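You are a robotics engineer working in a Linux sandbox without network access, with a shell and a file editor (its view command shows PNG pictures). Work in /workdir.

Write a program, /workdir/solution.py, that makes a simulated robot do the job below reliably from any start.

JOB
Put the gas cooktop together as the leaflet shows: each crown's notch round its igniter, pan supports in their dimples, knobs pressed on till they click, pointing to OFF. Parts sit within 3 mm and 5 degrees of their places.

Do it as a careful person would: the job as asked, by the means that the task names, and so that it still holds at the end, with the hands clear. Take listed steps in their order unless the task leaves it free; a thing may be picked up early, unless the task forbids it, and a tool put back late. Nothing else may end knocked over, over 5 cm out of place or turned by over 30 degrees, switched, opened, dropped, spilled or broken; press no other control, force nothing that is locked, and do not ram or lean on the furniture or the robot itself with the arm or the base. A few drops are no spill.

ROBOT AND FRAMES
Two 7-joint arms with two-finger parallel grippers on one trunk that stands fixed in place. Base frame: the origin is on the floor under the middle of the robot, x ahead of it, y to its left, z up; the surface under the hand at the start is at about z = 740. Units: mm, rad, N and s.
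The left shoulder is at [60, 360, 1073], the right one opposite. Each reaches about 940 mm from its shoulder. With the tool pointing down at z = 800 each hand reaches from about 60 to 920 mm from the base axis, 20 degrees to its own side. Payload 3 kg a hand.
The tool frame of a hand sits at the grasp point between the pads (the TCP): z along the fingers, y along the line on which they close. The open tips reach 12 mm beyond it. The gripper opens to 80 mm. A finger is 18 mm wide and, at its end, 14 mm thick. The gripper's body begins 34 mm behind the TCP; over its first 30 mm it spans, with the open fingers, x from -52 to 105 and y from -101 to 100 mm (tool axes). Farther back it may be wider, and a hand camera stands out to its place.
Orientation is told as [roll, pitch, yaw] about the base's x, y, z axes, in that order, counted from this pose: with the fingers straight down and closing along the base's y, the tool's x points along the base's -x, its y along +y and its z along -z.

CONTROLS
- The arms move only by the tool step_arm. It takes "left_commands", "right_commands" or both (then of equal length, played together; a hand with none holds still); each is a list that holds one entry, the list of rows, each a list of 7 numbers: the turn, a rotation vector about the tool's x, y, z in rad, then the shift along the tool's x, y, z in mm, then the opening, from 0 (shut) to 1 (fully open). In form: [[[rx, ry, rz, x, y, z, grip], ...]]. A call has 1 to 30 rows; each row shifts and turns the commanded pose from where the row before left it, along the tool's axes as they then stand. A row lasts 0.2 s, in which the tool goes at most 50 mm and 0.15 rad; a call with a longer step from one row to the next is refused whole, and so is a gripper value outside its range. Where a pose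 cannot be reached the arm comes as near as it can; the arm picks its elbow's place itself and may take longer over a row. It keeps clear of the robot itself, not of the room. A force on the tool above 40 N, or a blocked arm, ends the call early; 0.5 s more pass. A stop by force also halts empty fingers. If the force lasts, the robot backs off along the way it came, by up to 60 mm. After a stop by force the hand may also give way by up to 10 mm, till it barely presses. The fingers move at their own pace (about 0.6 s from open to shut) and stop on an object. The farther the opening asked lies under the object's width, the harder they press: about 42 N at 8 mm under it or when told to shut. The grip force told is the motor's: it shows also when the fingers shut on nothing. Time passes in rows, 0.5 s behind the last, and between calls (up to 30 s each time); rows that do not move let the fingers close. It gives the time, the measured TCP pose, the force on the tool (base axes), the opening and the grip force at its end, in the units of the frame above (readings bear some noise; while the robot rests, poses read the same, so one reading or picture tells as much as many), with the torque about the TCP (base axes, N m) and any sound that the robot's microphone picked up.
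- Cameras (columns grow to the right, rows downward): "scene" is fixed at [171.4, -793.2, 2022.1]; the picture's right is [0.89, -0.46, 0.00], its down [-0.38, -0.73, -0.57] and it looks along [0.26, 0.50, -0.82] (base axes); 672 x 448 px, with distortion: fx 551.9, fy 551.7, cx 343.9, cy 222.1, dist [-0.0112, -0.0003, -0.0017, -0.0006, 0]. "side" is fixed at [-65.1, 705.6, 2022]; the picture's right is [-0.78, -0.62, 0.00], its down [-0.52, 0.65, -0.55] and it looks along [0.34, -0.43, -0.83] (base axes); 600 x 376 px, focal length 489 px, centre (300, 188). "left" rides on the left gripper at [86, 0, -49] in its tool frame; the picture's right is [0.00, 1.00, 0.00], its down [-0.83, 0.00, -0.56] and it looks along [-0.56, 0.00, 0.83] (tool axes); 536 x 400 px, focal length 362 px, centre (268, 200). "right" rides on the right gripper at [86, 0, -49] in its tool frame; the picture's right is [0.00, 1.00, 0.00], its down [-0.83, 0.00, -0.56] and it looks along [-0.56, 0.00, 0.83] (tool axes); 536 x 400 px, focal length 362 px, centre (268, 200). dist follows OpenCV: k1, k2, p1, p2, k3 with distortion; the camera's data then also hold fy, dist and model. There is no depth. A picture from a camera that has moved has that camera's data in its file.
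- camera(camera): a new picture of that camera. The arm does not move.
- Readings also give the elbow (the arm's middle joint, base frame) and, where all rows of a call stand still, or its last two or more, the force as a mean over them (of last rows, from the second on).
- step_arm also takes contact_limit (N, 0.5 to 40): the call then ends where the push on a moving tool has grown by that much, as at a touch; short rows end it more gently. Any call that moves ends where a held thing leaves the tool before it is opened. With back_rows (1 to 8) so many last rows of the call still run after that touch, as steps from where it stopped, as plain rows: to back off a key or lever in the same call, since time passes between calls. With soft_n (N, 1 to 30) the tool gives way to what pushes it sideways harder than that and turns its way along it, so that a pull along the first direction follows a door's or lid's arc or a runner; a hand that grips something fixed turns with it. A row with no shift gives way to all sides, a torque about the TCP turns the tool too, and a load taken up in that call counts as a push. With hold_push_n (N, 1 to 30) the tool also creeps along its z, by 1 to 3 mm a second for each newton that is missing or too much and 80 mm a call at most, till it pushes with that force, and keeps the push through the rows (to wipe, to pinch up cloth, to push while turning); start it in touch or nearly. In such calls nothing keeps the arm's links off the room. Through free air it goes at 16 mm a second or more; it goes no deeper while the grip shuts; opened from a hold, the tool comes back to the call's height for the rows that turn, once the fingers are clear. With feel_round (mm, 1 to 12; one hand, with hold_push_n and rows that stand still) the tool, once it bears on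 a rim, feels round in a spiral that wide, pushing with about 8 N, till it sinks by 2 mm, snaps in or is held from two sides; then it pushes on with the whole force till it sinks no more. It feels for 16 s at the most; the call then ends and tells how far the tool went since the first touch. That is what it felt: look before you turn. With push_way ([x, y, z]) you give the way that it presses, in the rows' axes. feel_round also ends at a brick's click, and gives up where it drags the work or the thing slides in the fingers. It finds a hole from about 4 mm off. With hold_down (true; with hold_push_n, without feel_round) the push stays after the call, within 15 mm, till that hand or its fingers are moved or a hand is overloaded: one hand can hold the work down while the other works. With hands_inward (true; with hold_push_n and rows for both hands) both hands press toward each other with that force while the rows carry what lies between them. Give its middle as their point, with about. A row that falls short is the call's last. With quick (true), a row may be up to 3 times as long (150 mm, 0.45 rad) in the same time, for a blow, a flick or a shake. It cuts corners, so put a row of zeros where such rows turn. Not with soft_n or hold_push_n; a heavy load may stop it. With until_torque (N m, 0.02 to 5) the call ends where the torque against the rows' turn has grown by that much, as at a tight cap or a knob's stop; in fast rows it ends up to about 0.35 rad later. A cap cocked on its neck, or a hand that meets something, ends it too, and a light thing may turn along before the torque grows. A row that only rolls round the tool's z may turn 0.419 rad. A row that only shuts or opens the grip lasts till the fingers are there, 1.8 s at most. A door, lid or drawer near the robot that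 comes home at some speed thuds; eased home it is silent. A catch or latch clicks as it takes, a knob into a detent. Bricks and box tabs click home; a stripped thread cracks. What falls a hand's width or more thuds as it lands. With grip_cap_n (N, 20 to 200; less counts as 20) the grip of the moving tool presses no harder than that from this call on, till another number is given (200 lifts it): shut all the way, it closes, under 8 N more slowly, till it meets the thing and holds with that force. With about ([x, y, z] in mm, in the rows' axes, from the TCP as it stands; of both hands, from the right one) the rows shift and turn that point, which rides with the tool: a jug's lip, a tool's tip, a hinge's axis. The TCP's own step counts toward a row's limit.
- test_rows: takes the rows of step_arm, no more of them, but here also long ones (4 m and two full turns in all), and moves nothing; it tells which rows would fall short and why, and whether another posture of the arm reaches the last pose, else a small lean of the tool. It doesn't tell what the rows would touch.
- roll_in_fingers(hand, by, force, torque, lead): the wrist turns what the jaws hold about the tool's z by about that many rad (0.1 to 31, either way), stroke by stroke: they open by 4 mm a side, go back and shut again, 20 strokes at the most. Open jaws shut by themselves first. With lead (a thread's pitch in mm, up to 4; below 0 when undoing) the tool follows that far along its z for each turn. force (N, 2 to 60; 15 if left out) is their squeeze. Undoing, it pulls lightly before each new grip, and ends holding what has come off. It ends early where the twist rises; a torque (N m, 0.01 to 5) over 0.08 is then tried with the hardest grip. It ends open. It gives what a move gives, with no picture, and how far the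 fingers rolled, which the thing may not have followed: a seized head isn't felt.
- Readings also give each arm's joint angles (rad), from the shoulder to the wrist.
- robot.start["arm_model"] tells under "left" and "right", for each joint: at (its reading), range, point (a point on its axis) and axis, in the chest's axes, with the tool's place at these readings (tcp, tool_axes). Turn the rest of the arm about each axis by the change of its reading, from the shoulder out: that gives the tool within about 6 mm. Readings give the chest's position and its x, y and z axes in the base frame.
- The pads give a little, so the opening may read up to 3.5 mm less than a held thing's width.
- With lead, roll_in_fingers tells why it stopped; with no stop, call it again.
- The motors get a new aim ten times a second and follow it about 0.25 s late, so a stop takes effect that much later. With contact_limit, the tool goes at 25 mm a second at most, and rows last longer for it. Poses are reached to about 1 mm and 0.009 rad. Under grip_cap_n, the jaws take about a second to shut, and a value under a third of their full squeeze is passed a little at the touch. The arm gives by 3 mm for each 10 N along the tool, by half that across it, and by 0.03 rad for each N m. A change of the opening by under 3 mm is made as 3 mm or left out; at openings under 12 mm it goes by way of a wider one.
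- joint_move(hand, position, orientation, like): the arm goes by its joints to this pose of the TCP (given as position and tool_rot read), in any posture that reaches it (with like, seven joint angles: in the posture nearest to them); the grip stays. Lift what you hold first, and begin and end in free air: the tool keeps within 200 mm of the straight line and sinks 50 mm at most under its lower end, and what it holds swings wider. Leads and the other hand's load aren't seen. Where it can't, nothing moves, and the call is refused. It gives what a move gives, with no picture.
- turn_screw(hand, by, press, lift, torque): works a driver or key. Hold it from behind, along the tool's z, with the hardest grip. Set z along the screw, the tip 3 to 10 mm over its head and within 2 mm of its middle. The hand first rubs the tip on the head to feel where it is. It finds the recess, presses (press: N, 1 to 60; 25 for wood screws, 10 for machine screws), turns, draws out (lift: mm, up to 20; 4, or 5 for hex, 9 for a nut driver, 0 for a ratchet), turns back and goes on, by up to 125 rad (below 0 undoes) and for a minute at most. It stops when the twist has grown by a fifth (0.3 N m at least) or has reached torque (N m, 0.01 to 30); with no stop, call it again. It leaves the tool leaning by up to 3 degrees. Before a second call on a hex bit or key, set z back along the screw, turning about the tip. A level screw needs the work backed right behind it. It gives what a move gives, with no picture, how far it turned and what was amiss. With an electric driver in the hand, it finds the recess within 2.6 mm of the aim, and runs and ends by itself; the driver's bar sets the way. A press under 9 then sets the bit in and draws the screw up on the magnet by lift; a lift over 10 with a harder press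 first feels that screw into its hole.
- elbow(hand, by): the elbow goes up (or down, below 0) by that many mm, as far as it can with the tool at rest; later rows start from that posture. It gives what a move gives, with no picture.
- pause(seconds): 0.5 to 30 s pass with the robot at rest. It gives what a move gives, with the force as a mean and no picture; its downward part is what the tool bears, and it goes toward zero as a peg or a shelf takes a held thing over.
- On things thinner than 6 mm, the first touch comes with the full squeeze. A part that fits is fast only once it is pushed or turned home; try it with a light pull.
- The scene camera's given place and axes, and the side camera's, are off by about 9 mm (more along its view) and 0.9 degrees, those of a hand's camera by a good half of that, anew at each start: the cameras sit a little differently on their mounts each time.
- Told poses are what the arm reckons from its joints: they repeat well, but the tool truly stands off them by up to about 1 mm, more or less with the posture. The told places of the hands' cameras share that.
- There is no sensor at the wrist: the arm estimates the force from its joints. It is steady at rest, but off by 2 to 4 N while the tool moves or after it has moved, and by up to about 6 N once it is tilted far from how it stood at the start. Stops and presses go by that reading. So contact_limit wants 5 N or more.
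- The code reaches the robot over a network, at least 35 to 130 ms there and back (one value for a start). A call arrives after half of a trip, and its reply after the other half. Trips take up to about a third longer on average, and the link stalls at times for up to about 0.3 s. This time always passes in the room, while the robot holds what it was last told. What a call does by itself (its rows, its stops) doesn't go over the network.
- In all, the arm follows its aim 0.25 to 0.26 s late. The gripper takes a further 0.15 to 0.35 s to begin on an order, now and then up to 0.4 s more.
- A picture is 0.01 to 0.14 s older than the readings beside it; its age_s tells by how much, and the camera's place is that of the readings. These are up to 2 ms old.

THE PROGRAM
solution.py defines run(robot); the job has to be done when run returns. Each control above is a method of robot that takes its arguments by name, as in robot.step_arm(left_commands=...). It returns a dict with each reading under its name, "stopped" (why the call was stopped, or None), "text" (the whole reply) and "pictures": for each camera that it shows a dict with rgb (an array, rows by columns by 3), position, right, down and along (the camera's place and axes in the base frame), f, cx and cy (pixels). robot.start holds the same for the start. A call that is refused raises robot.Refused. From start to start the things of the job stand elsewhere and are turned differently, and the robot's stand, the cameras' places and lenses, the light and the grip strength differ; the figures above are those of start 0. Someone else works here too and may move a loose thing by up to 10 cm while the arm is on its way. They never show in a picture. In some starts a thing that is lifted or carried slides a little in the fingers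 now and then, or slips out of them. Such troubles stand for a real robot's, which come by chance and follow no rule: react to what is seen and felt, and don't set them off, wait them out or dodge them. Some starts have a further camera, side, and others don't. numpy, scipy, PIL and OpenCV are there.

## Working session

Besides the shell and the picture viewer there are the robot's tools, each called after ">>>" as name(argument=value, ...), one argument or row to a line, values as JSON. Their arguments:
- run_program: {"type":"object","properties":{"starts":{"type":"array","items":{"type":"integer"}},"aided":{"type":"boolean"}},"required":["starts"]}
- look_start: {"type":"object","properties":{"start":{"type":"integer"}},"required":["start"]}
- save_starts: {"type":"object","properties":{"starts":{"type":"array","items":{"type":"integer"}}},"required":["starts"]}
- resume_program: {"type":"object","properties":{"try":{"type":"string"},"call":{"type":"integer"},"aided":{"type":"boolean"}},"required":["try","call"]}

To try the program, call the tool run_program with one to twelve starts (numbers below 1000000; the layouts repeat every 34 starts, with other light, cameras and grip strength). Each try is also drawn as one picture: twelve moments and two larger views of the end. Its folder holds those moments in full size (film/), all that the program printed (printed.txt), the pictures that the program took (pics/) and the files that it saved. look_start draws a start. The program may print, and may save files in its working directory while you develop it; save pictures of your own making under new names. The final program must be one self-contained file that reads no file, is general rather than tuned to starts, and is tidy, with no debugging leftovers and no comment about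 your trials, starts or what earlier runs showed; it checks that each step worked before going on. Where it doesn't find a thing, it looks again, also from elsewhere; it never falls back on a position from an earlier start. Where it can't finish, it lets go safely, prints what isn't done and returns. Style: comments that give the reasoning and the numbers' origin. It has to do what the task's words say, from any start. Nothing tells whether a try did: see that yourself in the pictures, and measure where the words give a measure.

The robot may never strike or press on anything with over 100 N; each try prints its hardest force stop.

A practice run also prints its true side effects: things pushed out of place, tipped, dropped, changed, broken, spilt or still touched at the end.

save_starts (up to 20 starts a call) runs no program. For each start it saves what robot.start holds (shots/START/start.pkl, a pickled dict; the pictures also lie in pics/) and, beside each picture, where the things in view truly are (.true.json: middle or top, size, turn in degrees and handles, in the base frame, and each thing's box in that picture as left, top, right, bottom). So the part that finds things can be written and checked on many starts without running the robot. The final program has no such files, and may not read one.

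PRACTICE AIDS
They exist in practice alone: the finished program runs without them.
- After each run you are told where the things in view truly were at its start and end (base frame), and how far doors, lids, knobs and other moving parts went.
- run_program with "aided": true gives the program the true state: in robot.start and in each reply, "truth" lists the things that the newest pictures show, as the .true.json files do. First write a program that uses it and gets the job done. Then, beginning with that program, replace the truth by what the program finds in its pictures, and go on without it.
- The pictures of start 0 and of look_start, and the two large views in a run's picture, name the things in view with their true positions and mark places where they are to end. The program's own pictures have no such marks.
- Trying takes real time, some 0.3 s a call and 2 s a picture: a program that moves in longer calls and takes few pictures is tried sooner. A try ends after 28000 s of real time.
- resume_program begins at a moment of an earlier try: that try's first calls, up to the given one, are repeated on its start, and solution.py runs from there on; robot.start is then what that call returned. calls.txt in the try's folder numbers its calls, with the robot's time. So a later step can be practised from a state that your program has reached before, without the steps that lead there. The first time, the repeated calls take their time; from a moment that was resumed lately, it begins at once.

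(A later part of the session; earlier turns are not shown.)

```bash
cd /workdir && cat src/50_room.py src/55_scene.py
```

```text
# ---------------------------------------------------------------------------- keeping clear

# Clearances, from the least that the arm's landing error of 1 mm allows to an ample one.
MARGINS = (2.5, 5.0, 10.0, 17.5)


def skin(xs, ys, zs, spacing):
    """Points all over the faces of a box."""
    points = box(*[np.linspace(*span, int(abs(span[1] - span[0]) / spacing) + 2) for span in (xs, ys, zs)])
    on_face = np.isclose(points, points.min(axis=0)) | np.isclose(points, points.max(axis=0))
    return points[on_face.any(axis=1)]


# The hand in the tool frame: its body, which widens toward the flange, the plug on one side of
# it, the camera and its bracket on the other, and the last link with the handle that lies along the body.
HAND = np.vstack([skin((-22, 22), (-103, 103), (-34, -55), 7), skin((-32, 32), (-103, 103), (-55, -110), 14),
                  skin((-53, -22), (-17, 17), (-44, -82), 7), skin((72, 112), (-16, 16), (-46, -85), 7),
                  skin((22, 72), (-16, 16), (-58, -85), 9), skin((-38, 38), (-92, 92), (-108, -155), 19),
                  lathe([(48, z) for z in range(-105, -300, -20)], sides=16)])
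# The forearm in the wrist's frame: the motor on the hinge, the strut on its inward side, and the
# barrel.  Each is 8 mm oversize, since the elbow doesn't always stand upright.
FOREARM = np.vstack([lathe([(62, y) for y in np.linspace(-66, 138, 15)], sides=24)[:, (0, 2, 1)],
                     skin((-50, 50), (60, 130), (20, 170), 16),
                     lathe([(68, z) for z in range(170, 310, 20)], sides=24)])


@lru_cache
def hand_points(opening):
    inner = opening / 2
    finger = np.vstack([skin((-9, 9), (inner, inner + 15), (12.5, -5), 5),
                        skin((-11, 11), (inner + 8, inner + 21), (-5, -14), 6),
                        skin((-12, 12), (inner + 10, inner + 27), (-14, -34), 6)])
    return np.vstack([finger, finger * (1, -1, 1), HAND])


@lru_cache
def part_points(kind):
    if kind is SUPPORT:
        return np.vstack([skin(*zip(piece.points.min(axis=0), piece.points.max(axis=0)), 7)
                          for piece in kind.shape])
    return lathe(product(np.linspace(2, kind.radius, 6), (0, kind.height)), sides=24)


def arm_points(arm, at, opening, load=None):
    """Points of the hand, of what it holds (in the tool frame), and of the wrist and forearm."""
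    hand = hand_points(round(opening)) if load is None else np.vstack([hand_points(round(opening)), load])
    return np.vstack([tool_pose(at)(hand), arm.wrist(at)(FOREARM)])


class Relief:
    """The heights of what stands on the table, grown by each of the margins.

    A hand that is clear of these heights is also clear all the way straight up.
    """
    CELL = 2.5
    CORNER = np.array([-100.0, -1100.0])

    def __init__(self, bodies):
        heights = np.zeros((640, 960), np.float32)
        for body in sorted(bodies, key=lambda points: points[:, 2].max()):
            hull = cv2.convexHull(np.round((body[:, :2] - self.CORNER) / self.CELL)[:, ::-1].astype(np.int32))
            cv2.fillConvexPoly(heights, hull, float(body[:, 2].max()))
        self.grown = {}
        for margin in MARGINS:
            size = 2 * round(margin / self.CELL) + 1
            disc = cv2.getStructuringElement(cv2.MORPH_ELLIPSE, (size, size))
            self.grown[margin] = cv2.dilate(heights, disc) + 0.7 * margin

    def shortfall(self, points, margin):
        """How far the points have to be raised to keep the margin; below zero if they do."""
        cells = np.round((points[:, :2] - self.CORNER) / self.CELL).astype(int)
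        heights = self.grown[margin]
        return (heights[tuple(np.clip(cells, 0, np.subtract(heights.shape, 1)).T)] - points[:, 2]).max()

    def clearance(self, points):
        return max((margin for margin in MARGINS if self.shortfall(points, margin) <= 0), default=0.0)


def headroom(at):
    """How far a hand may sink; as it leans, the camera or the plug comes down toward the table."""
    return tool_pose(at)(HAND)[:, 2].min() - TABLE_Z - 6


def stance_cost(arm, at, opening, relief):
    """How awkward a stance is, counting the way straight down to it; infinite if it won't do."""
    strain = max(arm.strain(at), arm.strain(raised(at, 80)))
    if strain > 1 or headroom(at) < 0 or arm.has_refused(at):
        return np.inf
    clearance = relief.clearance(arm_points(arm, at, opening))
    if not clearance:
        return np.inf
    across = max(0, -arm.outward * at[1]) / 300
    return (20 / clearance + 3 * strain ** 4 + 5 * abs(at[4]) + 30 * abs(at[5]) + across
            + 0.1 * abs(at[3] - arm.bearing(at)))


def routes(arm, goal, relief, lowest):
    """Ways to the goal, the best first: straight up, across on one level, straight down.

    The way across may draw back toward the robot at either end, to pass round the leaflet,
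    and the hand turns between those two points.
    """
    load = None if arm.load is None else arm.hold(part_points(arm.load.kind))
    opening = max(arm.grip, arm.opening)
    higher = []
    shifts = [(0, 0), (-70, 0), (-150, 0), (-250, 0), (0, 90 * arm.outward), (100, 0)]
    for first, last in sorted(product(shifts, repeat=2), key=lambda pair: np.abs(pair).sum()):
        flat = [arm.at, arm.at + stance((*first, 0), 0), goal + stance((*last, 0), 0), goal]
        flat = [np.r_[at[:2], lowest, at[3:]] for at in flat]
        rise = 0.0
        for at in (flat[0], *between(flat, 15.0, 0.12)):
            # Near its ends the way may be as tight as the ends are.
            away = min(apart(at, flat[0]), apart(at, flat[-1]))
            margin = MARGINS[int(min(away / 15, 3))]
            rise = max(rise, relief.shortfall(arm_points(arm, at, opening, load), margin))
        heights = np.repeat(np.maximum(lowest + rise, (arm.at[2], goal[2])), 2)
        path = [np.r_[at[:2], height, at[3:]] for at, height in zip(flat, heights)] + [goal]
        if max(arm.strain(at) for at in between(path, 40.0, 0.3)) <= max(1.03, arm.strain(arm.at)):
            if lowest + rise <= max(lowest + 25, min(arm.at[2], goal[2])):
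                yield path
            else:
                higher.append((4 * rise + np.abs((first, last)).sum(), path))
    yield from (path for _, path in sorted(higher, key=lambda entry: entry[0]))


# ---------------------------------------------------------------------------- what is where

@dataclass(eq=False)
class Seat:
    """A place on the cooktop, and the part that has been seen to sit in it."""
    name: str
    kind: Kind
    place: tuple
    below: "Seat" = None        # has to be filled first
    part: Part = None

    def pose(self, cooktop):
        yaw = np.pi if self.kind.family == "crown" else 0.0
        return cooktop * Pose.level(*self.place, self.kind.seat_height, yaw)


def seats_in_order():
    """The steps of the leaflet."""
    crowns = [Seat(f"{size} crown", CROWNS[size], at) for size, at in BURNERS.items()]
    caps = [Seat(f"{size} cap", CAPS[size], seat.place, seat) for size, seat in zip(BURNERS, crowns)]
    supports = [Seat(f"pan support over the {size} burner", SUPPORT, seat.place, seat)
                for size, seat in zip(BURNERS, caps)]
    seals = [Seat(f"{which} seal", SEAL, at) for which, at in zip(("far", "near"), SPINDLES)]
    knobs = [Seat(f"{which} knob", KNOB, seat.place, seat) for which, seat in zip(("far", "near"), seals)]
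    return crowns + caps + supports + seals + knobs


def bodies_of(parts):
    return [part.pose(piece.points) for part in parts for piece in part.kind.shape if not piece.face]


def clash(one, other):
    """Whether two sightings can't both be true.

    A small part may lie inside a support's frame, and a fallen one may lean on another.
    """
    distance = np.linalg.norm(one.middle[:2] - other.middle[:2])
    may_overlap = SUPPORT in (one.kind, other.kind) or not (one.upright and other.upright)
    if one.kind is not other.kind and may_overlap:
        return False
    return distance < (60 if one.kind is SUPPORT else 0.8 * (one.kind.radius + other.kind.radius))


@dataclass
class Scene:
    cooktop: Pose
    leaflet: Pose = None
    seats: list = field(default_factory=seats_in_order)
    loose: list = field(default_factory=list)

    def known(self, kind):
        return [part for part in self.loose if part.kind is kind]

    def empty_seats(self, kind):
        return [seat for seat in self.seats if seat.kind is kind and not seat.part]

    def lacks(self, kind):
        return len(self.known(kind)) < len(self.empty_seats(kind))

    @property
    def seated(self):
        return [seat.part for seat in self.seats if seat.part]

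    def without(self, part):
        return replace(self, loose=[other for other in self.loose if other is not part],
                       seats=[replace(seat, part=None) if seat.part is part else seat for seat in self.seats])

    def fittings(self):
        """What stands up from the plate: cups, igniters, dimples and spindles."""
        bodies = [lathe([(3, 0), (3, SPINDLE_HEIGHT)], at) for at in SPINDLES]
        dimples = quarters(lathe([(10.5, 0), (9, 4)], (FOOT_SPAN, FOOT_SPAN)))
        for size, (x, y) in BURNERS.items():
            radius = CROWNS[size].radius
            bodies += [lathe([(radius / 2 + 5, z) for z in (0, CUP_HEIGHT)], (x, y)),
                       lathe([(3, 0), (3, 23)], (x - radius + 4, y))]
            bodies += [points + (x, y, 0) for points in dimples]
        return [self.cooktop(points) for points in bodies]

    def leaflet_bodies(self):
        if self.leaflet is None:
            # Till it is found, all of the table behind the cooktop counts as taken by it.
            return [self.cooktop(box((180, TABLE[0][1]), (-250, 400), (-50, LEAFLET_TOP[2] - 50)))]
        depth, _, height = LEAFLET_TOP
        steps = [box((k * depth - 3, depth + 3), (-212, 212), (0, (k + 0.025) * height + 3))
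                 for k in np.arange(0, 1, 0.025)]
        return [self.leaflet(body) for body in (*steps, box(*LEAFLET_BASE), box(*LEAFLET_PROP))]

    def bodies(self, leaflet=True):
        room = [box((-900, 900), (-1200, 1200), (TABLE_Z - PLATE_Z,)), box(*SLAB[:2], (0,)), box(*CARTON),
                box((WALLS[0], 900), (-1200, 1200), (900,)), box((-900, 900), (WALLS[1], 1200), (900,))]
        return ([self.cooktop(body) for body in room] + self.fittings() + bodies_of(self.loose + self.seated)
                + (self.leaflet_bodies() if leaflet else []))

    def relief_round(self, kind, point):
        """All but a part at this point and what it stands on, which the fingers have to come near."""
        floor = self.floor(point)
        return Relief([body for body in self.bodies() if body[:, 2].max() > floor + 1 and (
            np.ptp(body[:, :2], axis=0).max() > 80
            or np.linalg.norm((body.mean(axis=0) - point)[:2]) > min(kind.radius, 40))])

    def within(self, spans, points, inset):
        local, (low, high) = self.cooktop.inverse()(points)[..., :2], np.transpose(spans)
        return bool(((low + inset < local) & (local < high - inset)).all())

    def on_table(self, points, inset=0.0):
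        return self.within(TABLE, points, inset)

    def on_slab(self, point, beyond=0.0):
        return self.within(SLAB[:2], point, -beyond)

    def floor(self, point):
        return PLATE_Z if self.on_slab(point) else TABLE_Z

    def lifted_clear(self, arm, at):
        """The stance, raised if need be so that the empty hand is well clear of everything."""
        shortfall = Relief(self.bodies()).shortfall(arm_points(arm, at, FULL_OPENING), MARGINS[-1])
        return raised(at, max(shortfall, 0))

    def screens(self):
        """What hides the table from the cameras."""
        return [self.cooktop(box(*SLAB))] + ([self.leaflet(LEAFLET[0].points)] if self.leaflet else [])

    def sightings(self, view, kind, point, reach):
        """Parts of a kind that the view shows upright on the table, round this point."""
        found = find_upright(view, kind, np.r_[point[:2], TABLE_Z], reach, self.screens())
        found = [part for part in found if self.on_table(part.middle) and not self.on_slab(part.middle)]
        return self.with_marks(view, found)

    def strays(self, views, kind, point, reach, lift=0.0):
        """Parts of a kind that lie any way up round this point, that high over the table or the plate."""
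        def free(spot):
            return self.on_table(spot) and not any(
                np.linalg.norm((spot - part.middle)[:2]) < min(0.6 * part.kind.radius, 20)
                for part in self.loose + self.seated
                if part.kind is kind or not lift and (part.kind is SUPPORT) == (kind is SUPPORT))

        # A support may reach from the table far over the slab, which then doesn't hide it.
        wide = kind is SUPPORT
        found = find_fallen(views, kind, np.r_[point[:2], TABLE_Z + lift], reach, self.screens()[wide:],
                            lambda spot: free(spot) and (wide or not self.on_slab(spot)))
        found += find_fallen(views, kind, np.r_[point[:2], PLATE_Z + lift], reach, self.screens()[1:],
                             lambda spot: free(spot) and self.on_slab(spot))
        return self.with_marks(views[-1], [part for part in found if free(part.middle)])

    @staticmethod
    def with_marks(view, parts):
        for part in parts:
            if part.kind.mark is not None and part.upright:
                part.pose, _ = find_mark(view, part.kind, part.pose)
        return parts

    def take_in(self, found):
        """Add the best sightings to the loose parts, up to the number that the seats call for."""
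        for part in sorted(found, key=lambda part: -part.match):
            if self.lacks(part.kind) and not any(clash(part, other) for other in self.loose):
                self.loose.append(part)


# ---------------------------------------------------------------------------- choosing grips

# Leans end where the camera or the plug would touch the table.
LEANS = np.radians([0, 8, -8, 16, -16, 23, -24, -32, -40, -45])
BAR_GRIP = 39.0     # from a support's middle: as near to it as the pads fit on a bar
DETOUR = 12.0       # the cost of setting a part down and taking it anew


@dataclass
class Grip:
    cost: float
    arm: Arm
    at: np.ndarray
    direct: bool                # the part can go to its seat in this grip


def gaping(kind):
    """The opening with which the fingers go round a part."""
    return min(kind.grip_width + 16, FULL_OPENING)


def grip_stances(arm, part, lean, roll, step):
    kind, axis = part.kind, part.pose.R[:, 2]
    if kind is SUPPORT and not part.upright:
        # A propped support is taken like a level one, by a hand that is tilted along with it.
        level = Pose.level(*part.pose.p, part.pose.yaw)
        for at in grip_stances(arm, Part(kind, level), lean, roll, step):
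            yield arm.unwound(stance_of(part.pose * level.inverse() * tool_pose(at), 0.0))
        return
    if kind is SUPPORT:
        spots = [(part.pose(kind.middle + BAR_GRIP * heading(turned)), part.pose.yaw + turned + about)
                 for turned in np.arange(4) * np.pi / 2 for about in (0, np.pi)]
    else:
        # The jaws have to close across the part's axis.
        first = part.pose.yaw if part.upright else np.arctan2(axis[1], axis[0])
        spots = [(part.middle, yaw) for yaw in first + np.radians(np.arange(0, 360, step))
                 if abs(axis @ heading(yaw + np.pi / 2)) < 0.18]
    # A slanting hand keeps the middle of its pads over the spot, and its lowest corner at the
    # height that it has upright.  That corner may come down further beside a tall part.
    depth = kind.rim_height + 12.5 - kind.grip_height if axis[2] > 0.8 else 9.0
    tips = box((-9, 9), (-gaping(kind) / 2 - 15, gaping(kind) / 2 + 15), (12.5,))
    slanted, floor = tool_pose(stance((0, 0, 0), 0, lean, roll)), part.foot[2]
    for spot, yaw in spots:
        tip_height = np.clip(spot[2] - depth, floor + 1.5, floor + 2.5 if roll else np.inf)
        x, y, _ = spot - turn(yaw * UP) @ slanted((0, 0, 3.5))
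        yield arm.unwound(stance((x, y, tip_height - slanted(tips)[:, 2].min()), yaw, lean, roll))


def squared(kind, hold):
    """A hold after the pads have drawn the part into their middle and squared it to themselves."""
    axis = hold.R[:, 2]
    axes = turn(np.cross(axis, axis * (1, 0, 1))) @ hold.R
    return Pose(hold(kind.middle) * (1, 0, 1) - axes @ kind.middle, axes)


def righting_lean(hold):
    """The lean of the hand at which a part that is held like this stands upright."""
    return np.arctan2(-hold.R[0, 2], -hold.R[2, 2])


def upside_down(hold):
    return abs(righting_lean(hold)) > np.radians(145)


def slant(hold):
    """The lean of the hand at which the part is level, with the nearer of its faces down."""
    return wrap(righting_lean(hold) - np.pi * upside_down(hold))


def flop(hold):
    """By how much the part is still tilted when the hand leans as far as it can to level it."""
    return slant(hold) - np.clip(slant(hold), LEANS.min(), LEANS.max())


def lying(kind, spot, yaw, flipped):
    return kind.resting(turn(yaw * UP) @ turn((np.pi * flipped, 0, 0)), spot)


def stance_holding(arm, hold, pose):
    """The stance that brings a part, held like this, to this pose."""
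    return arm.unwound(stance_of(pose * hold.inverse(), 0.0))


def like_poses(kind, pose):
    """The poses in which a part of this kind sits just as well."""
    count = {"crown": 1, "knob": 1, "support": 4}.get(kind.family, 18)
    return [pose * Pose.level(0, 0, 0, k * 2 * np.pi / count) for k in range(count)]


def best_setting(arm, kind, hold, poses, relief):
    """The cost, the pose and the stance of the easiest way to set a held part down."""
    stances = [stance_holding(arm, hold, pose) for pose in poses]
    stances = [raised(at, max(0.5 - headroom(at), 0)) for at in stances]
    costs = [stance_cost(arm, at, gaping(kind), relief) for at in stances]
    best = int(np.argmin(costs))
    return costs[best], poses[best], stances[best]


def in_sight(at, part, relief):
    """Whether nothing stands between the hand's camera and a round part."""
    sight = np.linspace(tool_pose(at)(CAMERA_IN_TOOL.p), part.middle, 40)
    return part.kind is SUPPORT or relief.clearance(sight) > 0


def grips(arms, part, seat, scene, slanting=True):
    """The ways to take a part, the best first.  A slanting grip serves only to fetch or right it."""
    kind = part.kind
    poses = like_poses(kind, seat.pose(scene.cooktop))
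    relief, seat_relief = (scene.relief_round(kind, point) for point in (part.middle, poses[0].p))
    # With roll, the higher pad has to reach down to the part's side still.
    rolls = np.radians({"knob": (8, 16), "crown": (5, 9), "seal": (5,)}.get(kind.family, ()))
    rounds = [([(0.0, 0.0)], 10), (product(LEANS, [0.0]), 5), (product(LEANS, [*rolls, *-rolls]), 5)]
    found, setting_cost = [], {}
    for slants, step in rounds[:3 if slanting else 1]:
        for (lean, roll), arm in product(slants, arms):
            for at in grip_stances(arm, part, lean, roll, step):
                hold = tool_pose(at).inverse() * part.pose
                # Let go at a tilt of under 50 degrees, a knob or seal drops onto its base.
                askew = abs(slant(hold) if upside_down(hold) else flop(hold))
                cost = 25 * askew + stance_cost(arm, at, gaping(kind), relief) if askew < 0.87 else np.inf
                if np.isinf(cost) or not in_sight(raised(at, 130), part, relief):
                    continue
                cost += 0 if in_sight(at, part, relief) else 3
                # An arm that is already there shouldn't change its mind for a trifle.
                cost += min(apart(raised(at, arm.at[2] - at[2]), arm.at) / 25, 2)
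                setting = np.inf
                if (part.upright or kind is SUPPORT) and not lean and not roll:
                    if arm not in setting_cost or len(poses) < 5:
                        setting_cost[arm] = best_setting(arm, kind, hold, poses, seat_relief)[0]
                    setting = setting_cost[arm]
                if kind.mark is not None and part.upright:
                    # On the far side the notch or pointer is out of the picture.
                    cost += 2 * (hold.R[0, 0] < 0)
                    if kind.family == "crown" and abs(hold.R[1, 0]) > 0.85:
                        # A pad near the notch grips less surely, and would meet the igniter.
                        cost, setting = cost + 4, np.inf
                found.append(Grip(cost + min(setting, DETOUR), arm, at, setting < DETOUR))
        if any(grip.cost < DETOUR + 11 for grip in found):
            break
    return sorted(found, key=lambda grip: grip.cost)


def staging_stance(arm, arms, seat, scene, shun=None):
    """Where to set the held part down on the table; best so that the next grip can seat it.

    shun: a point round which a hand will need room.
    """
    kind, hold, flipped = arm.load.kind, arm.hold, upside_down(arm.hold)
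    hold = hold.moved((0, 0, 0, 0, -flop(hold), 0), Pose(hold(kind.middle), np.eye(3)))
    relief = Relief([body for body in scene.bodies() if body[:, 2].max() > TABLE_Z + 1])
    # A round part needs room for the fingers beside it.
    half = FOOT_SPAN + 3 if kind is SUPPORT else kind.radius + 15
    footprint = skin((-half, half), (-half, half), (0, 0), 8)
    grid = Grid(*TABLE, 25.0)
    spots = scene.cooktop(np.dstack([grid.x, grid.y, np.full_like(grid.x, TABLE_Z - PLATE_Z)])).reshape(-1, 3)
    spots = [spot for spot in spots if shun is None or np.linalg.norm(spot - shun) > kind.radius + 140]
    target = seat.pose(scene.cooktop).p
    spots.sort(key=lambda spot: np.linalg.norm(spot - target) + 0.5 * np.linalg.norm(spot - arm.at[:3]))
    found = []
    for spot in spots:
        poses = [lying(kind, spot, yaw, flipped) for yaw in np.radians(np.arange(0, 360, 30))]
        poses = [pose for pose in poses
                 if scene.on_table(pose(footprint), 15) and relief.clearance(pose(footprint)) >= 10]
        cost, pose, at = best_setting(arm, kind, hold, poses, relief) if poses else (np.inf, None, None)
        if np.isfinite(cost):
            onward = grips(arms, Part(kind, pose), seat, scene, slanting=False)
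            found.append((cost + (onward[0].cost if onward and (flipped or onward[0].direct) else 100), at))
            if len(found) == 60 or sum(cost < 100 for cost, _ in found) == 10:
                break
    return min(found, key=lambda entry: entry[0], default=(None, None))[1]


def leaflet_grip(arms, scene, shift):
    """The arm and the stance that can pinch an end of the leaflet's board and slide it that far."""
    if not scene.leaflet:
        return None
    base = scene.leaflet(skin(*LEAFLET_BASE[:2], (2, 2), 10))
    in_the_way = Relief(bodies_of(scene.loose) + [scene.cooktop(box(*CARTON))])
    way = np.vstack([base + share * shift for share in np.linspace(0.3, 1, 15)])
    if not scene.on_table(way) or not in_the_way.clearance(way):
        return None
    relief = Relief(scene.bodies(leaflet=False))
    # Two thirds up the board, the push goes through the middle of the base.
    for arm, share in product(arms, (0.65, 0.57, 0.5)):
        # With the hand on its side the elbow swings out, by up to 400 mm.
        if arm.side == "left" and scene.cooktop.p[1] + WALLS[1] < arm.shoulder[1] + 400:
            continue
        at = stance(scene.leaflet(share * LEAFLET_TOP + (0, 196 * arm.outward, 0)), scene.leaflet.yaw,
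                    np.arctan2(LEAFLET_TOP[2], LEAFLET_TOP[0]), -arm.outward * np.pi / 2)
        ways = [way for end in (at, at + stance(shift, 0)) for way in (end, backed_off(end, 60))]
        if all(arm.strain(way) < 0.9 and relief.clearance(arm_points(arm, way, FULL_OPENING)) >= 10
               for way in ways):
            return arm, at
    return None
```

```bash
cd /workdir && head -c 29000 src/60_job.py
```

```text
# ---------------------------------------------------------------------------- the job

TRAVEL_Z = 870.0        # of an empty hand, whose tips then clear a seated pan support
PARKING_Z = 1060.0      # the tips then clear the top of the leaflet by 40 mm
SURVEY_HEIGHT = 530.0   # of the camera over the table, of which it then takes in 780 by 580 mm
# How far over its seat a part is lined up: 5 mm or more above the cup, spindle or dimple.
HOVER = {"crown": 20.0, "cap": 14.0, "support": 15.0, "seal": 31.0, "knob": 30.0}
MEETING = np.array([430.0, 0.0, 1040.0])    # where the hands meet: high, and short of the leaflet


class Job:
    def __init__(self, robot):
        self.arms = [Arm(robot, "right"), Arm(robot, "left")]
        self.scene = None
        self.leaflet_home = None
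        self.searches = 0
        self.fallen = set()     # the kinds of which a part may lie any way up
        self.refusal = robot.Refused

    # ------------------------------------------------------------------------ getting about

    def parking(self, arm):
        """High at the arm's own side; the left one has to stay short of the wall."""
        if arm.side == "right":
            return stance((340, -600, PARKING_Z), 0)
        y = 420 if self.scene is None else np.clip(self.scene.cooktop.p[1] + WALLS[1] - 210, 420, 680)
        return stance((340, y, PARKING_Z), 0)

    def travel(self, arm, goal):
        for other in self.arms:
            if other is not arm and apart(other.at, self.parking(other)) > 20:
                self.find_way(other, self.parking(other))
        self.find_way(arm, goal)

    def find_way(self, arm, goal):
        arm.raise_elbow()
        if self.scene is None:
            return arm.go(goal)     # both ends are higher than anything on the table
        if arm.load:
            # Carried just over the plate, a part that slips out doesn't fall far.
            lowest = PLATE_Z + 12 + arm.load.kind.grip_height
        else:
            lowest = TRAVEL_Z if apart(arm.at, goal) > 40 else min(arm.at[2], goal[2])
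        for path in islice(routes(arm, goal, Relief(self.scene.bodies()), lowest), 10):
            if arm.can_follow(path):
                return arm.go(*path, pace=30.0 if arm.load else 45.0)
        arm.refused.append(goal)
        raise NoWay(f"the {arm.side} arm finds no free way")

    def unwind(self):
        """A shoulder that has wound up to a joint's end can't swing the elbow out of the way."""
        for arm in self.arms:
            if arm.wound:
                with suppress(Setback, self.refusal):
                    # Here the upper arm stands upright, so the hand stays all but still.
                    self.travel(arm, stance(arm.shoulder + (555, 0, 30), 0))
                    arm.unwind()

    # ------------------------------------------------------------------------ looking round

    def look_from(self, arm, x, y, tilt):
        """A wide view from over this spot, looking ahead by the tilt (degrees)."""
        back = SURVEY_HEIGHT * np.tan(np.radians(tilt))
        aim = np.array([x + back, np.clip(y, arm.shoulder[1] - 260, arm.shoulder[1] + 260), TABLE_Z])
        self.travel(arm, arm.outlook(aim, SURVEY_HEIGHT, back, 0.0))
        return arm.look()

    def overview(self, arm, shift=(0, 0)):
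        """Four views of the arm's half of the table."""
        one, other = self.scene.cooktop.p[1] + np.array((-90, -430) if arm.side == "right" else (250, 560))
        for x, y, tilt in ((400, one, 5), (400, other, 5), (590, other, 20), (590, one, 20)):
            yield self.look_from(arm, x + shift[0], y + shift[1], tilt)

    def look_at(self, arm, aim, height, twist):
        """A close view from an upright hand at this height over the aim, with its wrist turned (degrees)."""
        yaw = arm.middle_yaw(aim) - arm.outward * np.radians(twist)
        ahead = (height - CAMERA_IN_TOOL.p[2]) * np.tan(CAMERA_TILT) - CAMERA_IN_TOOL.p[0]
        self.travel(arm, arm.drawn_in(stance(aim + height * UP - ahead * heading(yaw), yaw)))
        return arm.look()

    def calibrate(self, arm, views):
        aim = self.scene.cooktop((0, -50, 0) if arm.side == "right" else (0, 170, 0))
        views = views + [self.look_at(arm, aim, *how) for how in ((190, -60), (110, -80), (60, 0), (110, 80))]
        arm.mount, fit = calibrate(views, arm.mount, self.scene.cooktop)
        if fit.match < 0.4:
            raise Setback(f"the {arm.side} camera's pictures of the plate don't agree")
        self.scene.cooktop = Pose.level(*fit.pose.p[:2], PLATE_Z, fit.pose.yaw)

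    def survey(self):
        for (x, tilt), arm in product(((400, 5), (560, 15), (300, 10)), self.arms):
            fit = find_cooktop(self.look_from(arm, x, 300 if arm.side == "left" else -100, tilt))
            if fit:
                self.scene = Scene(Pose.level(*fit.pose.p[:2], PLATE_Z, fit.pose.yaw))
                break
        else:
            raise Setback("the cooktop wasn't found")
        views = []
        for arm in sorted(self.arms, key=lambda other: other is not arm):
            views += self.overview(arm)
            self.calibrate(arm, views[-4:])
        fit = find_leaflet(views[2:4] + views[6:], self.scene.cooktop)
        self.leaflet_home = self.scene.leaflet = fit.pose if fit else self.look_for_leaflet()
        self.scene.take_in([part for view, kind in product(views, [*ROUND_KINDS, SUPPORT])
                            for part in self.scene.sightings(view, kind, view.aim(TABLE_Z), 420)])

    def look_for_leaflet(self):
        middle = self.scene.cooktop.p[1] + 70
        for x, tilt in ((540, 20), (460, 30)):
            views = [self.look_from(arm, x, middle + 170 * arm.outward, tilt) for arm in self.arms]
            fit = find_leaflet(views, self.scene.cooktop)
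            if fit:
                return fit.pose
        return None

    def views_round(self, point):
        """Views down on a point from several sides, first by the nearer hand."""
        arms = sorted(self.arms, key=lambda arm: np.linalg.norm(point - arm.shoulder)
                      + 0.2 * np.linalg.norm(point - arm.at[:3]))
        # The steep view sees behind the slab; in the slanting one, less light glares on black tops.
        for arm, (back, side) in product(arms, ((130, -50), (50, 50), (90, 0))):
            yaw = arm.bearing(point)
            aim = np.r_[point[:2], TABLE_Z] + side * heading(yaw + np.pi / 2)
            try:
                # From this height the camera takes in 15 cm or more all round.
                self.travel(arm, self.scene.lifted_clear(arm, arm.outlook(aim, 360.0, back, yaw)))
            except NoWay:
                continue
            arm.set_jaws(FULL_OPENING)
            yield arm.look()

    def look_round(self, kind, point):
        """Look for a part that has fallen or been moved near this point."""
        views = list(islice(self.views_round(point), 2))
        if kind not in self.fallen:
            return self.scene.take_in([part for view in views
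                                       for part in self.scene.sightings(view, kind, point, 220)])
        # It may have come to rest on a cup or on other parts.  Chance matches stay under 0.55,
        # and nothing is mistaken for a support; a poorer match is tried when searching is in vain.
        least = 0.4 if kind is SUPPORT else max(0.62 - 0.06 * self.searches, 0.45)
        for lift in (0.0, 14.0, 30.0):
            if views and self.scene.lacks(kind):
                strays = self.scene.strays(views, kind, point, 220, lift)
                self.scene.take_in([part for part in strays if part.match > least])

    def look_anew(self, part):
        self.scene.loose.remove(part)
        self.look_round(part.kind, part.middle)

    def search(self, kind):
        """Look over the table again, each time from somewhat other places."""
        self.fallen.add(kind)
        shift = 50 * heading(2.4 * self.searches)
        for arm in sorted(self.arms, key=lambda arm: -apart(arm.at, self.parking(arm))):
            hunches = [part for view in self.overview(arm, shift)
                       for part in self.scene.strays([view], kind, view.aim(TABLE_Z), 420)]
            for part in sorted(hunches, key=lambda part: -part.match)[:3]:
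                self.look_round(kind, part.middle)
                if not self.scene.lacks(kind):
                    return
        self.searches += 1

    # ------------------------------------------------------------------------ taking a part

    @staticmethod
    def refit(view, part, reach):
        """Fit a loose part anew, within reach (mm) of where it was."""
        level = abs(part.pose.R[2, 2]) > 0.998
        spread = (0, 0, 0, 0.05 * (part.kind is SUPPORT)) if level else (1, 0.03, 0.03, 0.08)
        frame = Pose(part.middle, np.eye(3))
        fit = fit_shape([view], part.kind.shape, part.pose, (reach, reach, *spread), reach, frame)
        return Part(part.kind, fit.pose, fit.match * (fit.count >= 20))

    def watch(self, arm, part):
        """Look at the part below the hand; tells whether it lies still, as it was thought to."""
        kind, view = part.kind, arm.look()
        seen = self.refit(view, part, 6)
        if kind in self.fallen and kind is not SUPPORT:
            # Only from this near do a seal's two faces differ; the right one fits better by 0.04 to 0.2.
            flipped = kind.resting(turn((np.pi, 0, 0)) @ part.pose.R, part.foot)
            other = self.refit(view, Part(kind, flipped), 6)
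            seen = other if other.match > seen.match + 0.02 else seen
        if seen.match < 0.5:
            self.look_anew(part)
            raise Setback(f"the {kind.name} has been moved")
        if kind.mark is not None and seen.upright:
            pose, clarity = find_mark(view, kind, seen.pose)
            pose = pose if clarity > 1.5 else seen.pose
            seen.pose = fit_shape([view], kind.marked_shape, pose, (1, 1, 0, 0, 0, 0.05), 1).pose
        moved = np.linalg.norm(seen.middle - part.middle)
        part.pose = seen.pose
        return moved < 3

    def choose(self, seat):
        """The part for this seat that is easiest to take."""
        parts = self.scene.known(seat.kind)
        if not parts:
            raise Setback(f"no {seat.kind.name} was found")
        # What has fallen onto the cooktop has to go before anything else is set down there.
        parts = [part for part in parts
                 if self.scene.on_slab(part.middle, 0 if part.upright else part.kind.radius)] or parts
        options = [(grip.cost, part) for part in parts
                   for grip in grips(self.arms, part, seat, self.scene)[:1]]
        if options:
            return min(options, key=lambda option: option[0])[1]
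        for part in parts:
            if self.make_room(part, seat):
                return part
        for arm in self.arms:
            arm.refused.clear()
        self.fallen.add(seat.kind)
        self.look_anew(parts[0])
        raise Setback(f"no hand can get at the {seat.kind.name}")

    def make_room(self, part, seat):
        """Set a neighbour aside or slide the leaflet, if a hand then gets at the part."""
        scene = self.scene
        neighbours = [(other, scene.empty_seats(other.kind)[0]) for other in scene.loose if other is not part]
        neighbours += [(other.part, other) for other in scene.seats if other.kind is SUPPORT and other.part]
        for other, its_seat in neighbours:
            if (np.linalg.norm(other.middle - part.middle) < other.kind.radius + 130
                    and grips(self.arms, part, seat, scene.without(other))
                    and grips(self.arms, other, its_seat, scene)):
                if its_seat.part:
                    self.unseat(its_seat)
                self.set_aside(self.take(other, its_seat).arm, its_seat, shun=part.middle)
                return True
        sideways = (60, -60, 100, -100, 45, -45, 30, -30, 0, 150, -150, 220, -220)
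        for back, along in product((0, 25, 70), sideways):
            shift = scene.cooktop.R @ (back, along, 0)
            if leaflet_grip(self.arms, scene, shift) and grips(
                    self.arms, part, seat, replace(scene, leaflet=scene.leaflet.shifted(shift))):
                self.slide_leaflet(shift)
                return True
        return False

    def slide_leaflet(self, shift):
        found = leaflet_grip(self.arms, self.scene, shift)
        if not found:
            raise Setback("no hand can slide the leaflet")
        arm, at = found
        self.travel(arm, backed_off(at, 60))
        arm.set_jaws(50)
        start = arm.at
        if not arm.move(at, pace=5.0, contact_limit=8):
            arm.set_jaws(0)
            arm.move(arm.at + stance(shift, 0), pace=5.0, contact_limit=20)
            arm.set_jaws(50)
            self.scene.leaflet = self.scene.leaflet.shifted((arm.at[:3] - at[:3]) * (1, 1, 0))
            start = backed_off(arm.at, 60)
        arm.go(start, pace=10.0)
        self.scene.leaflet = self.look_for_leaflet() or self.scene.leaflet

    def take(self, part, seat):
        """Close a hand on a part for this seat."""
        still, missed = False, []
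        for _ in range(7):
            found = grips(self.arms, part, seat, self.scene)
            if not found:
                break
            grip, relief = found[0], self.scene.relief_round(part.kind, part.middle)
            arm = grip.arm
            hovers = (raised(grip.at, by) for by in (70, 100, 130))
            above = next(at for at in hovers if in_sight(at, part, relief))
            if not still or apart(arm.at, above) > 25:
                self.travel(arm, above)
                arm.set_jaws(gaping(part.kind))
                still = self.watch(arm, part)
            # If the part is still there after a miss, something may hide it from below: the jaws will tell.
            elif self.close_on(arm, part, grip.at, in_sight(grip.at, part, relief) and not missed):
                return grip
            else:
                still = False
                missed.append(grip)
        for grip in missed:
            grip.arm.refused.append(grip.at)
        self.fallen.add(part.kind)
        self.look_anew(part)
        raise Setback(f"the {part.kind.name} couldn't be gripped")

    def close_on(self, arm, part, at, visible):
        """Go down round the part and grip it, unless it has been moved meanwhile."""
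        top = arm.at[2]
        arm.go(raised(at, top - at[2]))
        # A fingertip that lands on a part strikes hard if the arm is folded up.  So there is
        # one look with the tips still just over the part's top, and one at the grip's height.
        for height in (22, 0):
            arm.move(raised(at, height), pace=5.0, contact_limit=8)
            seen = self.refit(arm.look(), part, 3) if visible else part
            # In the hand's shadow less of the outline shows.
            if seen.match < 0.2 or np.linalg.norm(seen.middle - part.middle) > 3:
                break
            if arm.at[2] > at[2] + height + 2.5:
                arm.refused.append(at)
                break
            at = at + stance((seen.middle - part.middle) * (1, 1, 0), 0)
            part.pose = seen.pose
        else:
            if apart(arm.at, at) > 1:
                arm.move(at, pace=5.0, contact_limit=8)
            if self.clasp(arm, part):
                self.scene.loose.remove(part)
                return True
        arm.go(raised(arm.at, top - arm.at[2]))
        return False

    def clasp(self, arm, part):
        """Shut the jaws; if they don't find the part's width, they open again."""
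        arm.set_jaws(0)
        if not -3.5 < arm.opening - part.kind.grip_width < 5:
            arm.set_jaws(gaping(part.kind))
            return False
        arm.load, arm.hold = part, squared(part.kind, arm.tool.inverse() * part.pose)
        return True

    def hand_over(self, giver):
        """Turn a part over: the other hand takes it from the opposite side, with its jaws crosswise.

        Gives the arm that has the part in the end.
        """
        taker, = (arm for arm in self.arms if arm is not giver)
        part, kind = giver.load, giver.load.kind
        # Turned this way about their own axes, the hands keep the left elbow away from the wall.
        facing = {arm: stance(MEETING, 0, *np.radians((-60, -90) if arm.side == "left" else (30, 90)))
                  for arm in self.arms}
        back = {arm: stance((0, 60 * arm.outward, 0), 0) for arm in self.arms}
        upright = {arm: stance(MEETING + (0, 280 * arm.outward, 0), 0) for arm in self.arms}
        self.travel(giver, upright[giver])
        # The giver makes up for a slant in its grip, so that the part faces the taker squarely.
        offer = tool_pose(facing[giver]) * Pose(np.zeros(3), turn((0, -slant(giver.hold), 0)))
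        giver.go(stance_of(offer, 0.0), pace=30.0)
        part.pose = giver.tool * giver.hold
        at = stance(part.pose(kind.grip_height * UP), *facing[taker][3:])
        taker.go(upright[taker], at + back[taker])
        taker.set_jaws(gaping(kind))
        taker.move(at, pace=5.0, contact_limit=8)
        if apart(taker.at, at) < 3 and self.clasp(taker, part):
            giver.set_jaws(gaping(kind))
            giver.load = None
        for arm in sorted(self.arms, key=lambda arm: arm.load is not None):
            arm.go(arm.at + back[arm], upright[arm], pace=30.0)
        return giver if giver.load else taker

    # ------------------------------------------------------------------------ setting it down

    def check_hold(self, arm, view):
        """Measure anew how the part sits in the fingers, where it may have slid by some mm."""
        kind = arm.load.kind
        if arm.opening < kind.grip_width - 3.5:
            raise Setback(f"the {kind.name} has slipped")
        # The pointer is seen too much aslant here to tell a knob's turn better than before the grip.
        turning = 0.03 if kind.family in ("crown", "support") else 0
        frame = Pose(view.tool((0, 0, 3.5)), view.tool.R)
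        fits = []
        for slide in ((0, 0, 0), (0, 0, 4), (4, 0, 0), (-4, 0, 0), (0, 0, 8)):
            fits.append(fit_shape([view], kind.marked_shape, view.tool * arm.hold.shifted(slide),
                                  (1.5, 0.5, 0.7, 0, 0.01, turning), 3, frame))
            if fits[-1].match > 0.55:
                break
        fit = max(fits, key=lambda fit: fit.match + 0.15 * (fit is fits[0]))
        if fit.match < 0.25:
            raise Setback(f"the {kind.name} has shifted in the fingers")
        # A cap's glossy rim may hardly show against its crown; such a fit only tells that it is there.
        if fit.match > 0.45:
            arm.hold = view.tool.inverse() * fit.pose

    def let_go(self, arm):
        part = arm.load
        part.pose = arm.tool * arm.hold
        arm.set_jaws(gaping(part.kind))
        arm.load = None
        self.scene.loose.append(part)
        arm.move(raised(arm.at, 55), pace=15.0)
        return part

    @staticmethod
    def touch_down(arm, lowest):
        """Go down till the held part bears on something, but no further than to this stance."""
        # The last bit is slow: the fingertips end just over the ground, and a folded arm strikes hard.
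        if not arm.move(raised(lowest, 6), pace=2.5, contact_limit=6):
            arm.move(lowest, pace=1.0, contact_limit=6)

    def put_down(self, arm):
        """Set the held part down where it is, and let go of it."""
        kind, flipped = arm.load.kind, upside_down(arm.hold)
        height = Part(kind, arm.tool * arm.hold).foot[2] - TABLE_Z
        self.touch_down(arm, raised(arm.at, -min(height + 3, headroom(arm.at))))
        part = self.let_go(arm)
        part.pose = lying(kind, np.r_[part.middle[:2], self.scene.floor(part.middle)], part.pose.yaw, flipped)
        return part

    def set_aside(self, arm, seat, shun=None):
        """Put the part on a free spot of the table, from which it can be taken to its seat."""
        at = staging_stance(arm, self.arms, seat, self.scene, shun)
        if at is None:
            self.look_anew(self.put_down(arm))
            raise Setback("there is no room on the table")
        self.travel(arm, raised(at, 30))
        self.put_down(arm)

    def plate_in(self, view, parts):
        """The cooktop as this view has it, which takes out what the arm's posture adds."""
        frame = Pose(view.tool.p * (1, 1, 0) + PLATE_Z * UP, np.eye(3))
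        fit = fit_shape([view], COOKTOP, self.scene.cooktop, (1.5, 1.5, 0.5, 0, 0, 0.003), 2.5, frame,
                        bodies_of(self.scene.seated + parts))
        return fit.pose if fit.match > 0.4 and fit.count > 30 else self.scene.cooktop

    def line_up(self, arm, seat):
        """Bring the part over its seat; gives the stance that puts it home."""
        kind, home = seat.kind, seat.pose(self.scene.cooktop)
        cost, pose, at = best_setting(arm, kind, arm.hold, like_poses(kind, home),
                                      self.scene.relief_round(kind, home.p))
        if np.isinf(cost):
            raise Setback(f"the {kind.name} can't be seated in this grip")
        on_plate = self.scene.cooktop.inverse() * pose
        self.travel(arm, raised(at, HOVER[kind.family] + 6))
        for _ in range(4):
            view = arm.look()
            self.check_hold(arm, view)
            plate = self.plate_in(view, [Part(kind, view.tool * arm.hold)])
            at = stance_holding(arm, arm.hold, plate * on_plate)
            off = apart(raised(at, arm.at[2] - at[2]), arm.at)
            arm.go(raised(at, HOVER[kind.family]))
            if off < 1.5:
                break
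        return at

    def put_home(self, arm, seat):
        kind = seat.kind
        at = self.line_up(arm, seat)
        arm.heard = ""
        self.touch_down(arm, raised(at, -3))
        # Caps and supports have 2 mm of play; feeling round with them would drag what lies beneath.
        if arm.at[2] > at[2] + 3 and kind.family not in ("cap", "support"):
            arm.stay(10, hold_push_n=6, feel_round=4)
        if arm.at[2] > at[2] + 4:
            raise Setback(f"the {kind.name} doesn't go in")
        if kind is SEAL:
            # The arm gives by 3 mm for each 10 N, so this presses it home with about 14 N.
            arm.move(raised(at, -4), pace=1.0, contact_limit=14)
        if kind is KNOB:
            # A push fit takes up to about 25 N, and the force that is told may be 4 N off.
            for push in (30, 37, 37):
                if not arm.heard:
                    arm.move(raised(arm.at, -16), pace=1.0, contact_limit=push)
            if not arm.heard:
                raise Setback("the knob doesn't click")
        self.inspect(arm, seat, self.let_go(arm))

    def seen_home(self, view, seat, part):
        """The part's pose, if the view shows it in its seat."""
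        kind = seat.kind
        plate = self.plate_in(view, [part])
        home = min(like_poses(kind, seat.pose(plate)), key=lambda pose: abs(wrap(pose.yaw - part.pose.yaw)))
        turning = 0.2 if kind.mark is not None else 0.05 * (kind is SUPPORT)
        above = [other.part for other in self.scene.seats if other.below is seat and other.part]
        spread = (1, 1, 2, 0.02, 0.02, turning)
        fit = fit_shape([view], kind.marked_shape, home, spread, 3, screens=bodies_of(above))
        # One picture tells depth poorly, and no part can lie lower than its seat.
        sight = fit.pose.p - view.camera.p
        pose = fit.pose.shifted(sight * max(home.p[2] - fit.pose.p[2], 0) / sight[2])
        error = home.inverse() * pose
        # The task allows 3 mm and 5 degrees; what is left over covers the measurement.
        # A wide part stands on something as soon as its rim is 2 mm high.
        if (fit.match > 0.55 and np.linalg.norm(error.p) < 2.2 and error.tilt * kind.radius < 2
                and max(error.tilt, abs(error.yaw)) < np.radians(3.0)):
            return pose
        return None

    def inspect(self, arm, seat, part):
        """Check that the part sits in its place; if it doesn't, it stays among the loose ones."""
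        pose = self.seen_home(arm.look(), seat, part)
        if not pose:
            arm.move(arm.drawn_in(raised(arm.at, 40)))
            pose = self.seen_home(arm.look(), seat, part)
        if not pose:
            self.fallen.add(seat.kind)
            self.look_anew(part)
            raise Setback(f"the {seat.kind.name} doesn't sit right")
        self.scene.loose.remove(part)
        part.pose, seat.part = pose, part

    # ------------------------------------------------------------------------ the whole job

    def still_home(self, seat):
        # From straight above, a black cap doesn't stand out against the black disc beneath it.
        aim = seat.part.middle
        arm = min(self.arms, key=lambda arm: np.linalg.norm(aim - arm.shoulder))
        return any(self.seen_home(self.look_at(arm, aim, 80, twist), seat, seat.part)
                   for twist in (-45, 15, -100))

    def unseat(self, seat):
        part, seat.part = seat.part, None
        self.scene.loose.append(part)
        self.fallen.add(part.kind)
        return part

    def review(self):
        """Look at the burners again, in case a later step has knocked one; tells whether all is well."""
        well = True
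        for seat in self.scene.seats:
            if seat.kind is SUPPORT and seat.part:
                if not self.still_home(seat.below):
                    well, support = False, self.unseat(seat)
                    self.unseat(seat.below)
                    self.set_aside(self.take(support, seat).arm, seat)
                elif not self.still_home(seat):
                    well = False
                    self.unseat(seat)
        return well

    def empty_hands(self):
        """After a setback: set aside what is still held, and look for what has slipped out."""
        for arm in self.arms:
            if arm.load:
                kind = arm.load.kind
                self.fallen.add(kind)
                arm.stay(3)     # time for empty jaws to shut
                if arm.opening > 2.5:
                    self.set_aside(arm, self.scene.empty_seats(kind)[0])
                else:
                    arm.load = None
                    self.look_round(kind, arm.at[:3])

    def persist(self, what, step, *arguments, tries=3):
        """Try a step till it tells that it is done."""
        for _ in range(tries):
            try:
                self.empty_hands()
                if step(*arguments) is not False:
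                    return True
            except (Setback, self.refusal) as setback:
                print(f"{what}: {setback}")
        return False

    def fill(self, seat):
        self.unwind()
        if self.scene.lacks(seat.kind):
            self.search(seat.kind)
        grip = self.take(self.choose(seat), seat)
        if grip.direct:
            self.put_home(grip.arm, seat)
        elif upside_down(grip.arm.hold):
            self.set_aside(self.hand_over(grip.arm), seat)
        else:
            self.set_aside(grip.arm, seat)
        return grip.direct

    def assemble(self):
        """Fill the seats in their order, going back to any that has had to be emptied again."""
        given_up = set()
        for _ in range(2 * len(self.scene.seats)):
            seat = next((seat for seat in self.scene.seats if not seat.part and seat not in given_up
                         and (seat.below is None or seat.below.part)), None)
            if seat is None:
                if self.persist("last look", self.review, tries=1):
                    return
            elif not self.persist(seat.name, self.fill, seat, tries=15):
                given_up.add(seat)

    def leaflet_shift(self):
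        """The way back to where the leaflet stood."""
        middle = (LEAFLET_BASE[0][1] / 2, 0, 0)
        return self.leaflet_home(middle) - self.scene.leaflet(middle) if self.leaflet_home else np.zeros(3)

    def leaflet_astray(self):
        return np.linalg.norm(self.leaflet_shift()) > 20

    def restore_leaflet(self):
        if self.leaflet_astray():
            self.slide_leaflet(self.leaflet_shift())
        return not self.leaflet_astray()

    def withdraw(self):
        for arm in self.arms:
            self.find_way(arm, self.parking(arm))

    def run(self):
        for arm in self.arms:
            arm.move(raised(arm.at, PARKING_Z - arm.at[2]))
        if not self.persist("looking round", self.survey):
            return print("Not done: nothing could be put in place.")
        self.assemble()
        undone = [seat.name for seat in self.scene.seats if not seat.part]
        self.persist("leaflet", self.restore_leaflet)
        if self.leaflet_astray():
            undone.append("the leaflet isn't back in its place")
        for arm in self.arms:
            if arm.load:
                self.put_down(arm)
        self.persi
```

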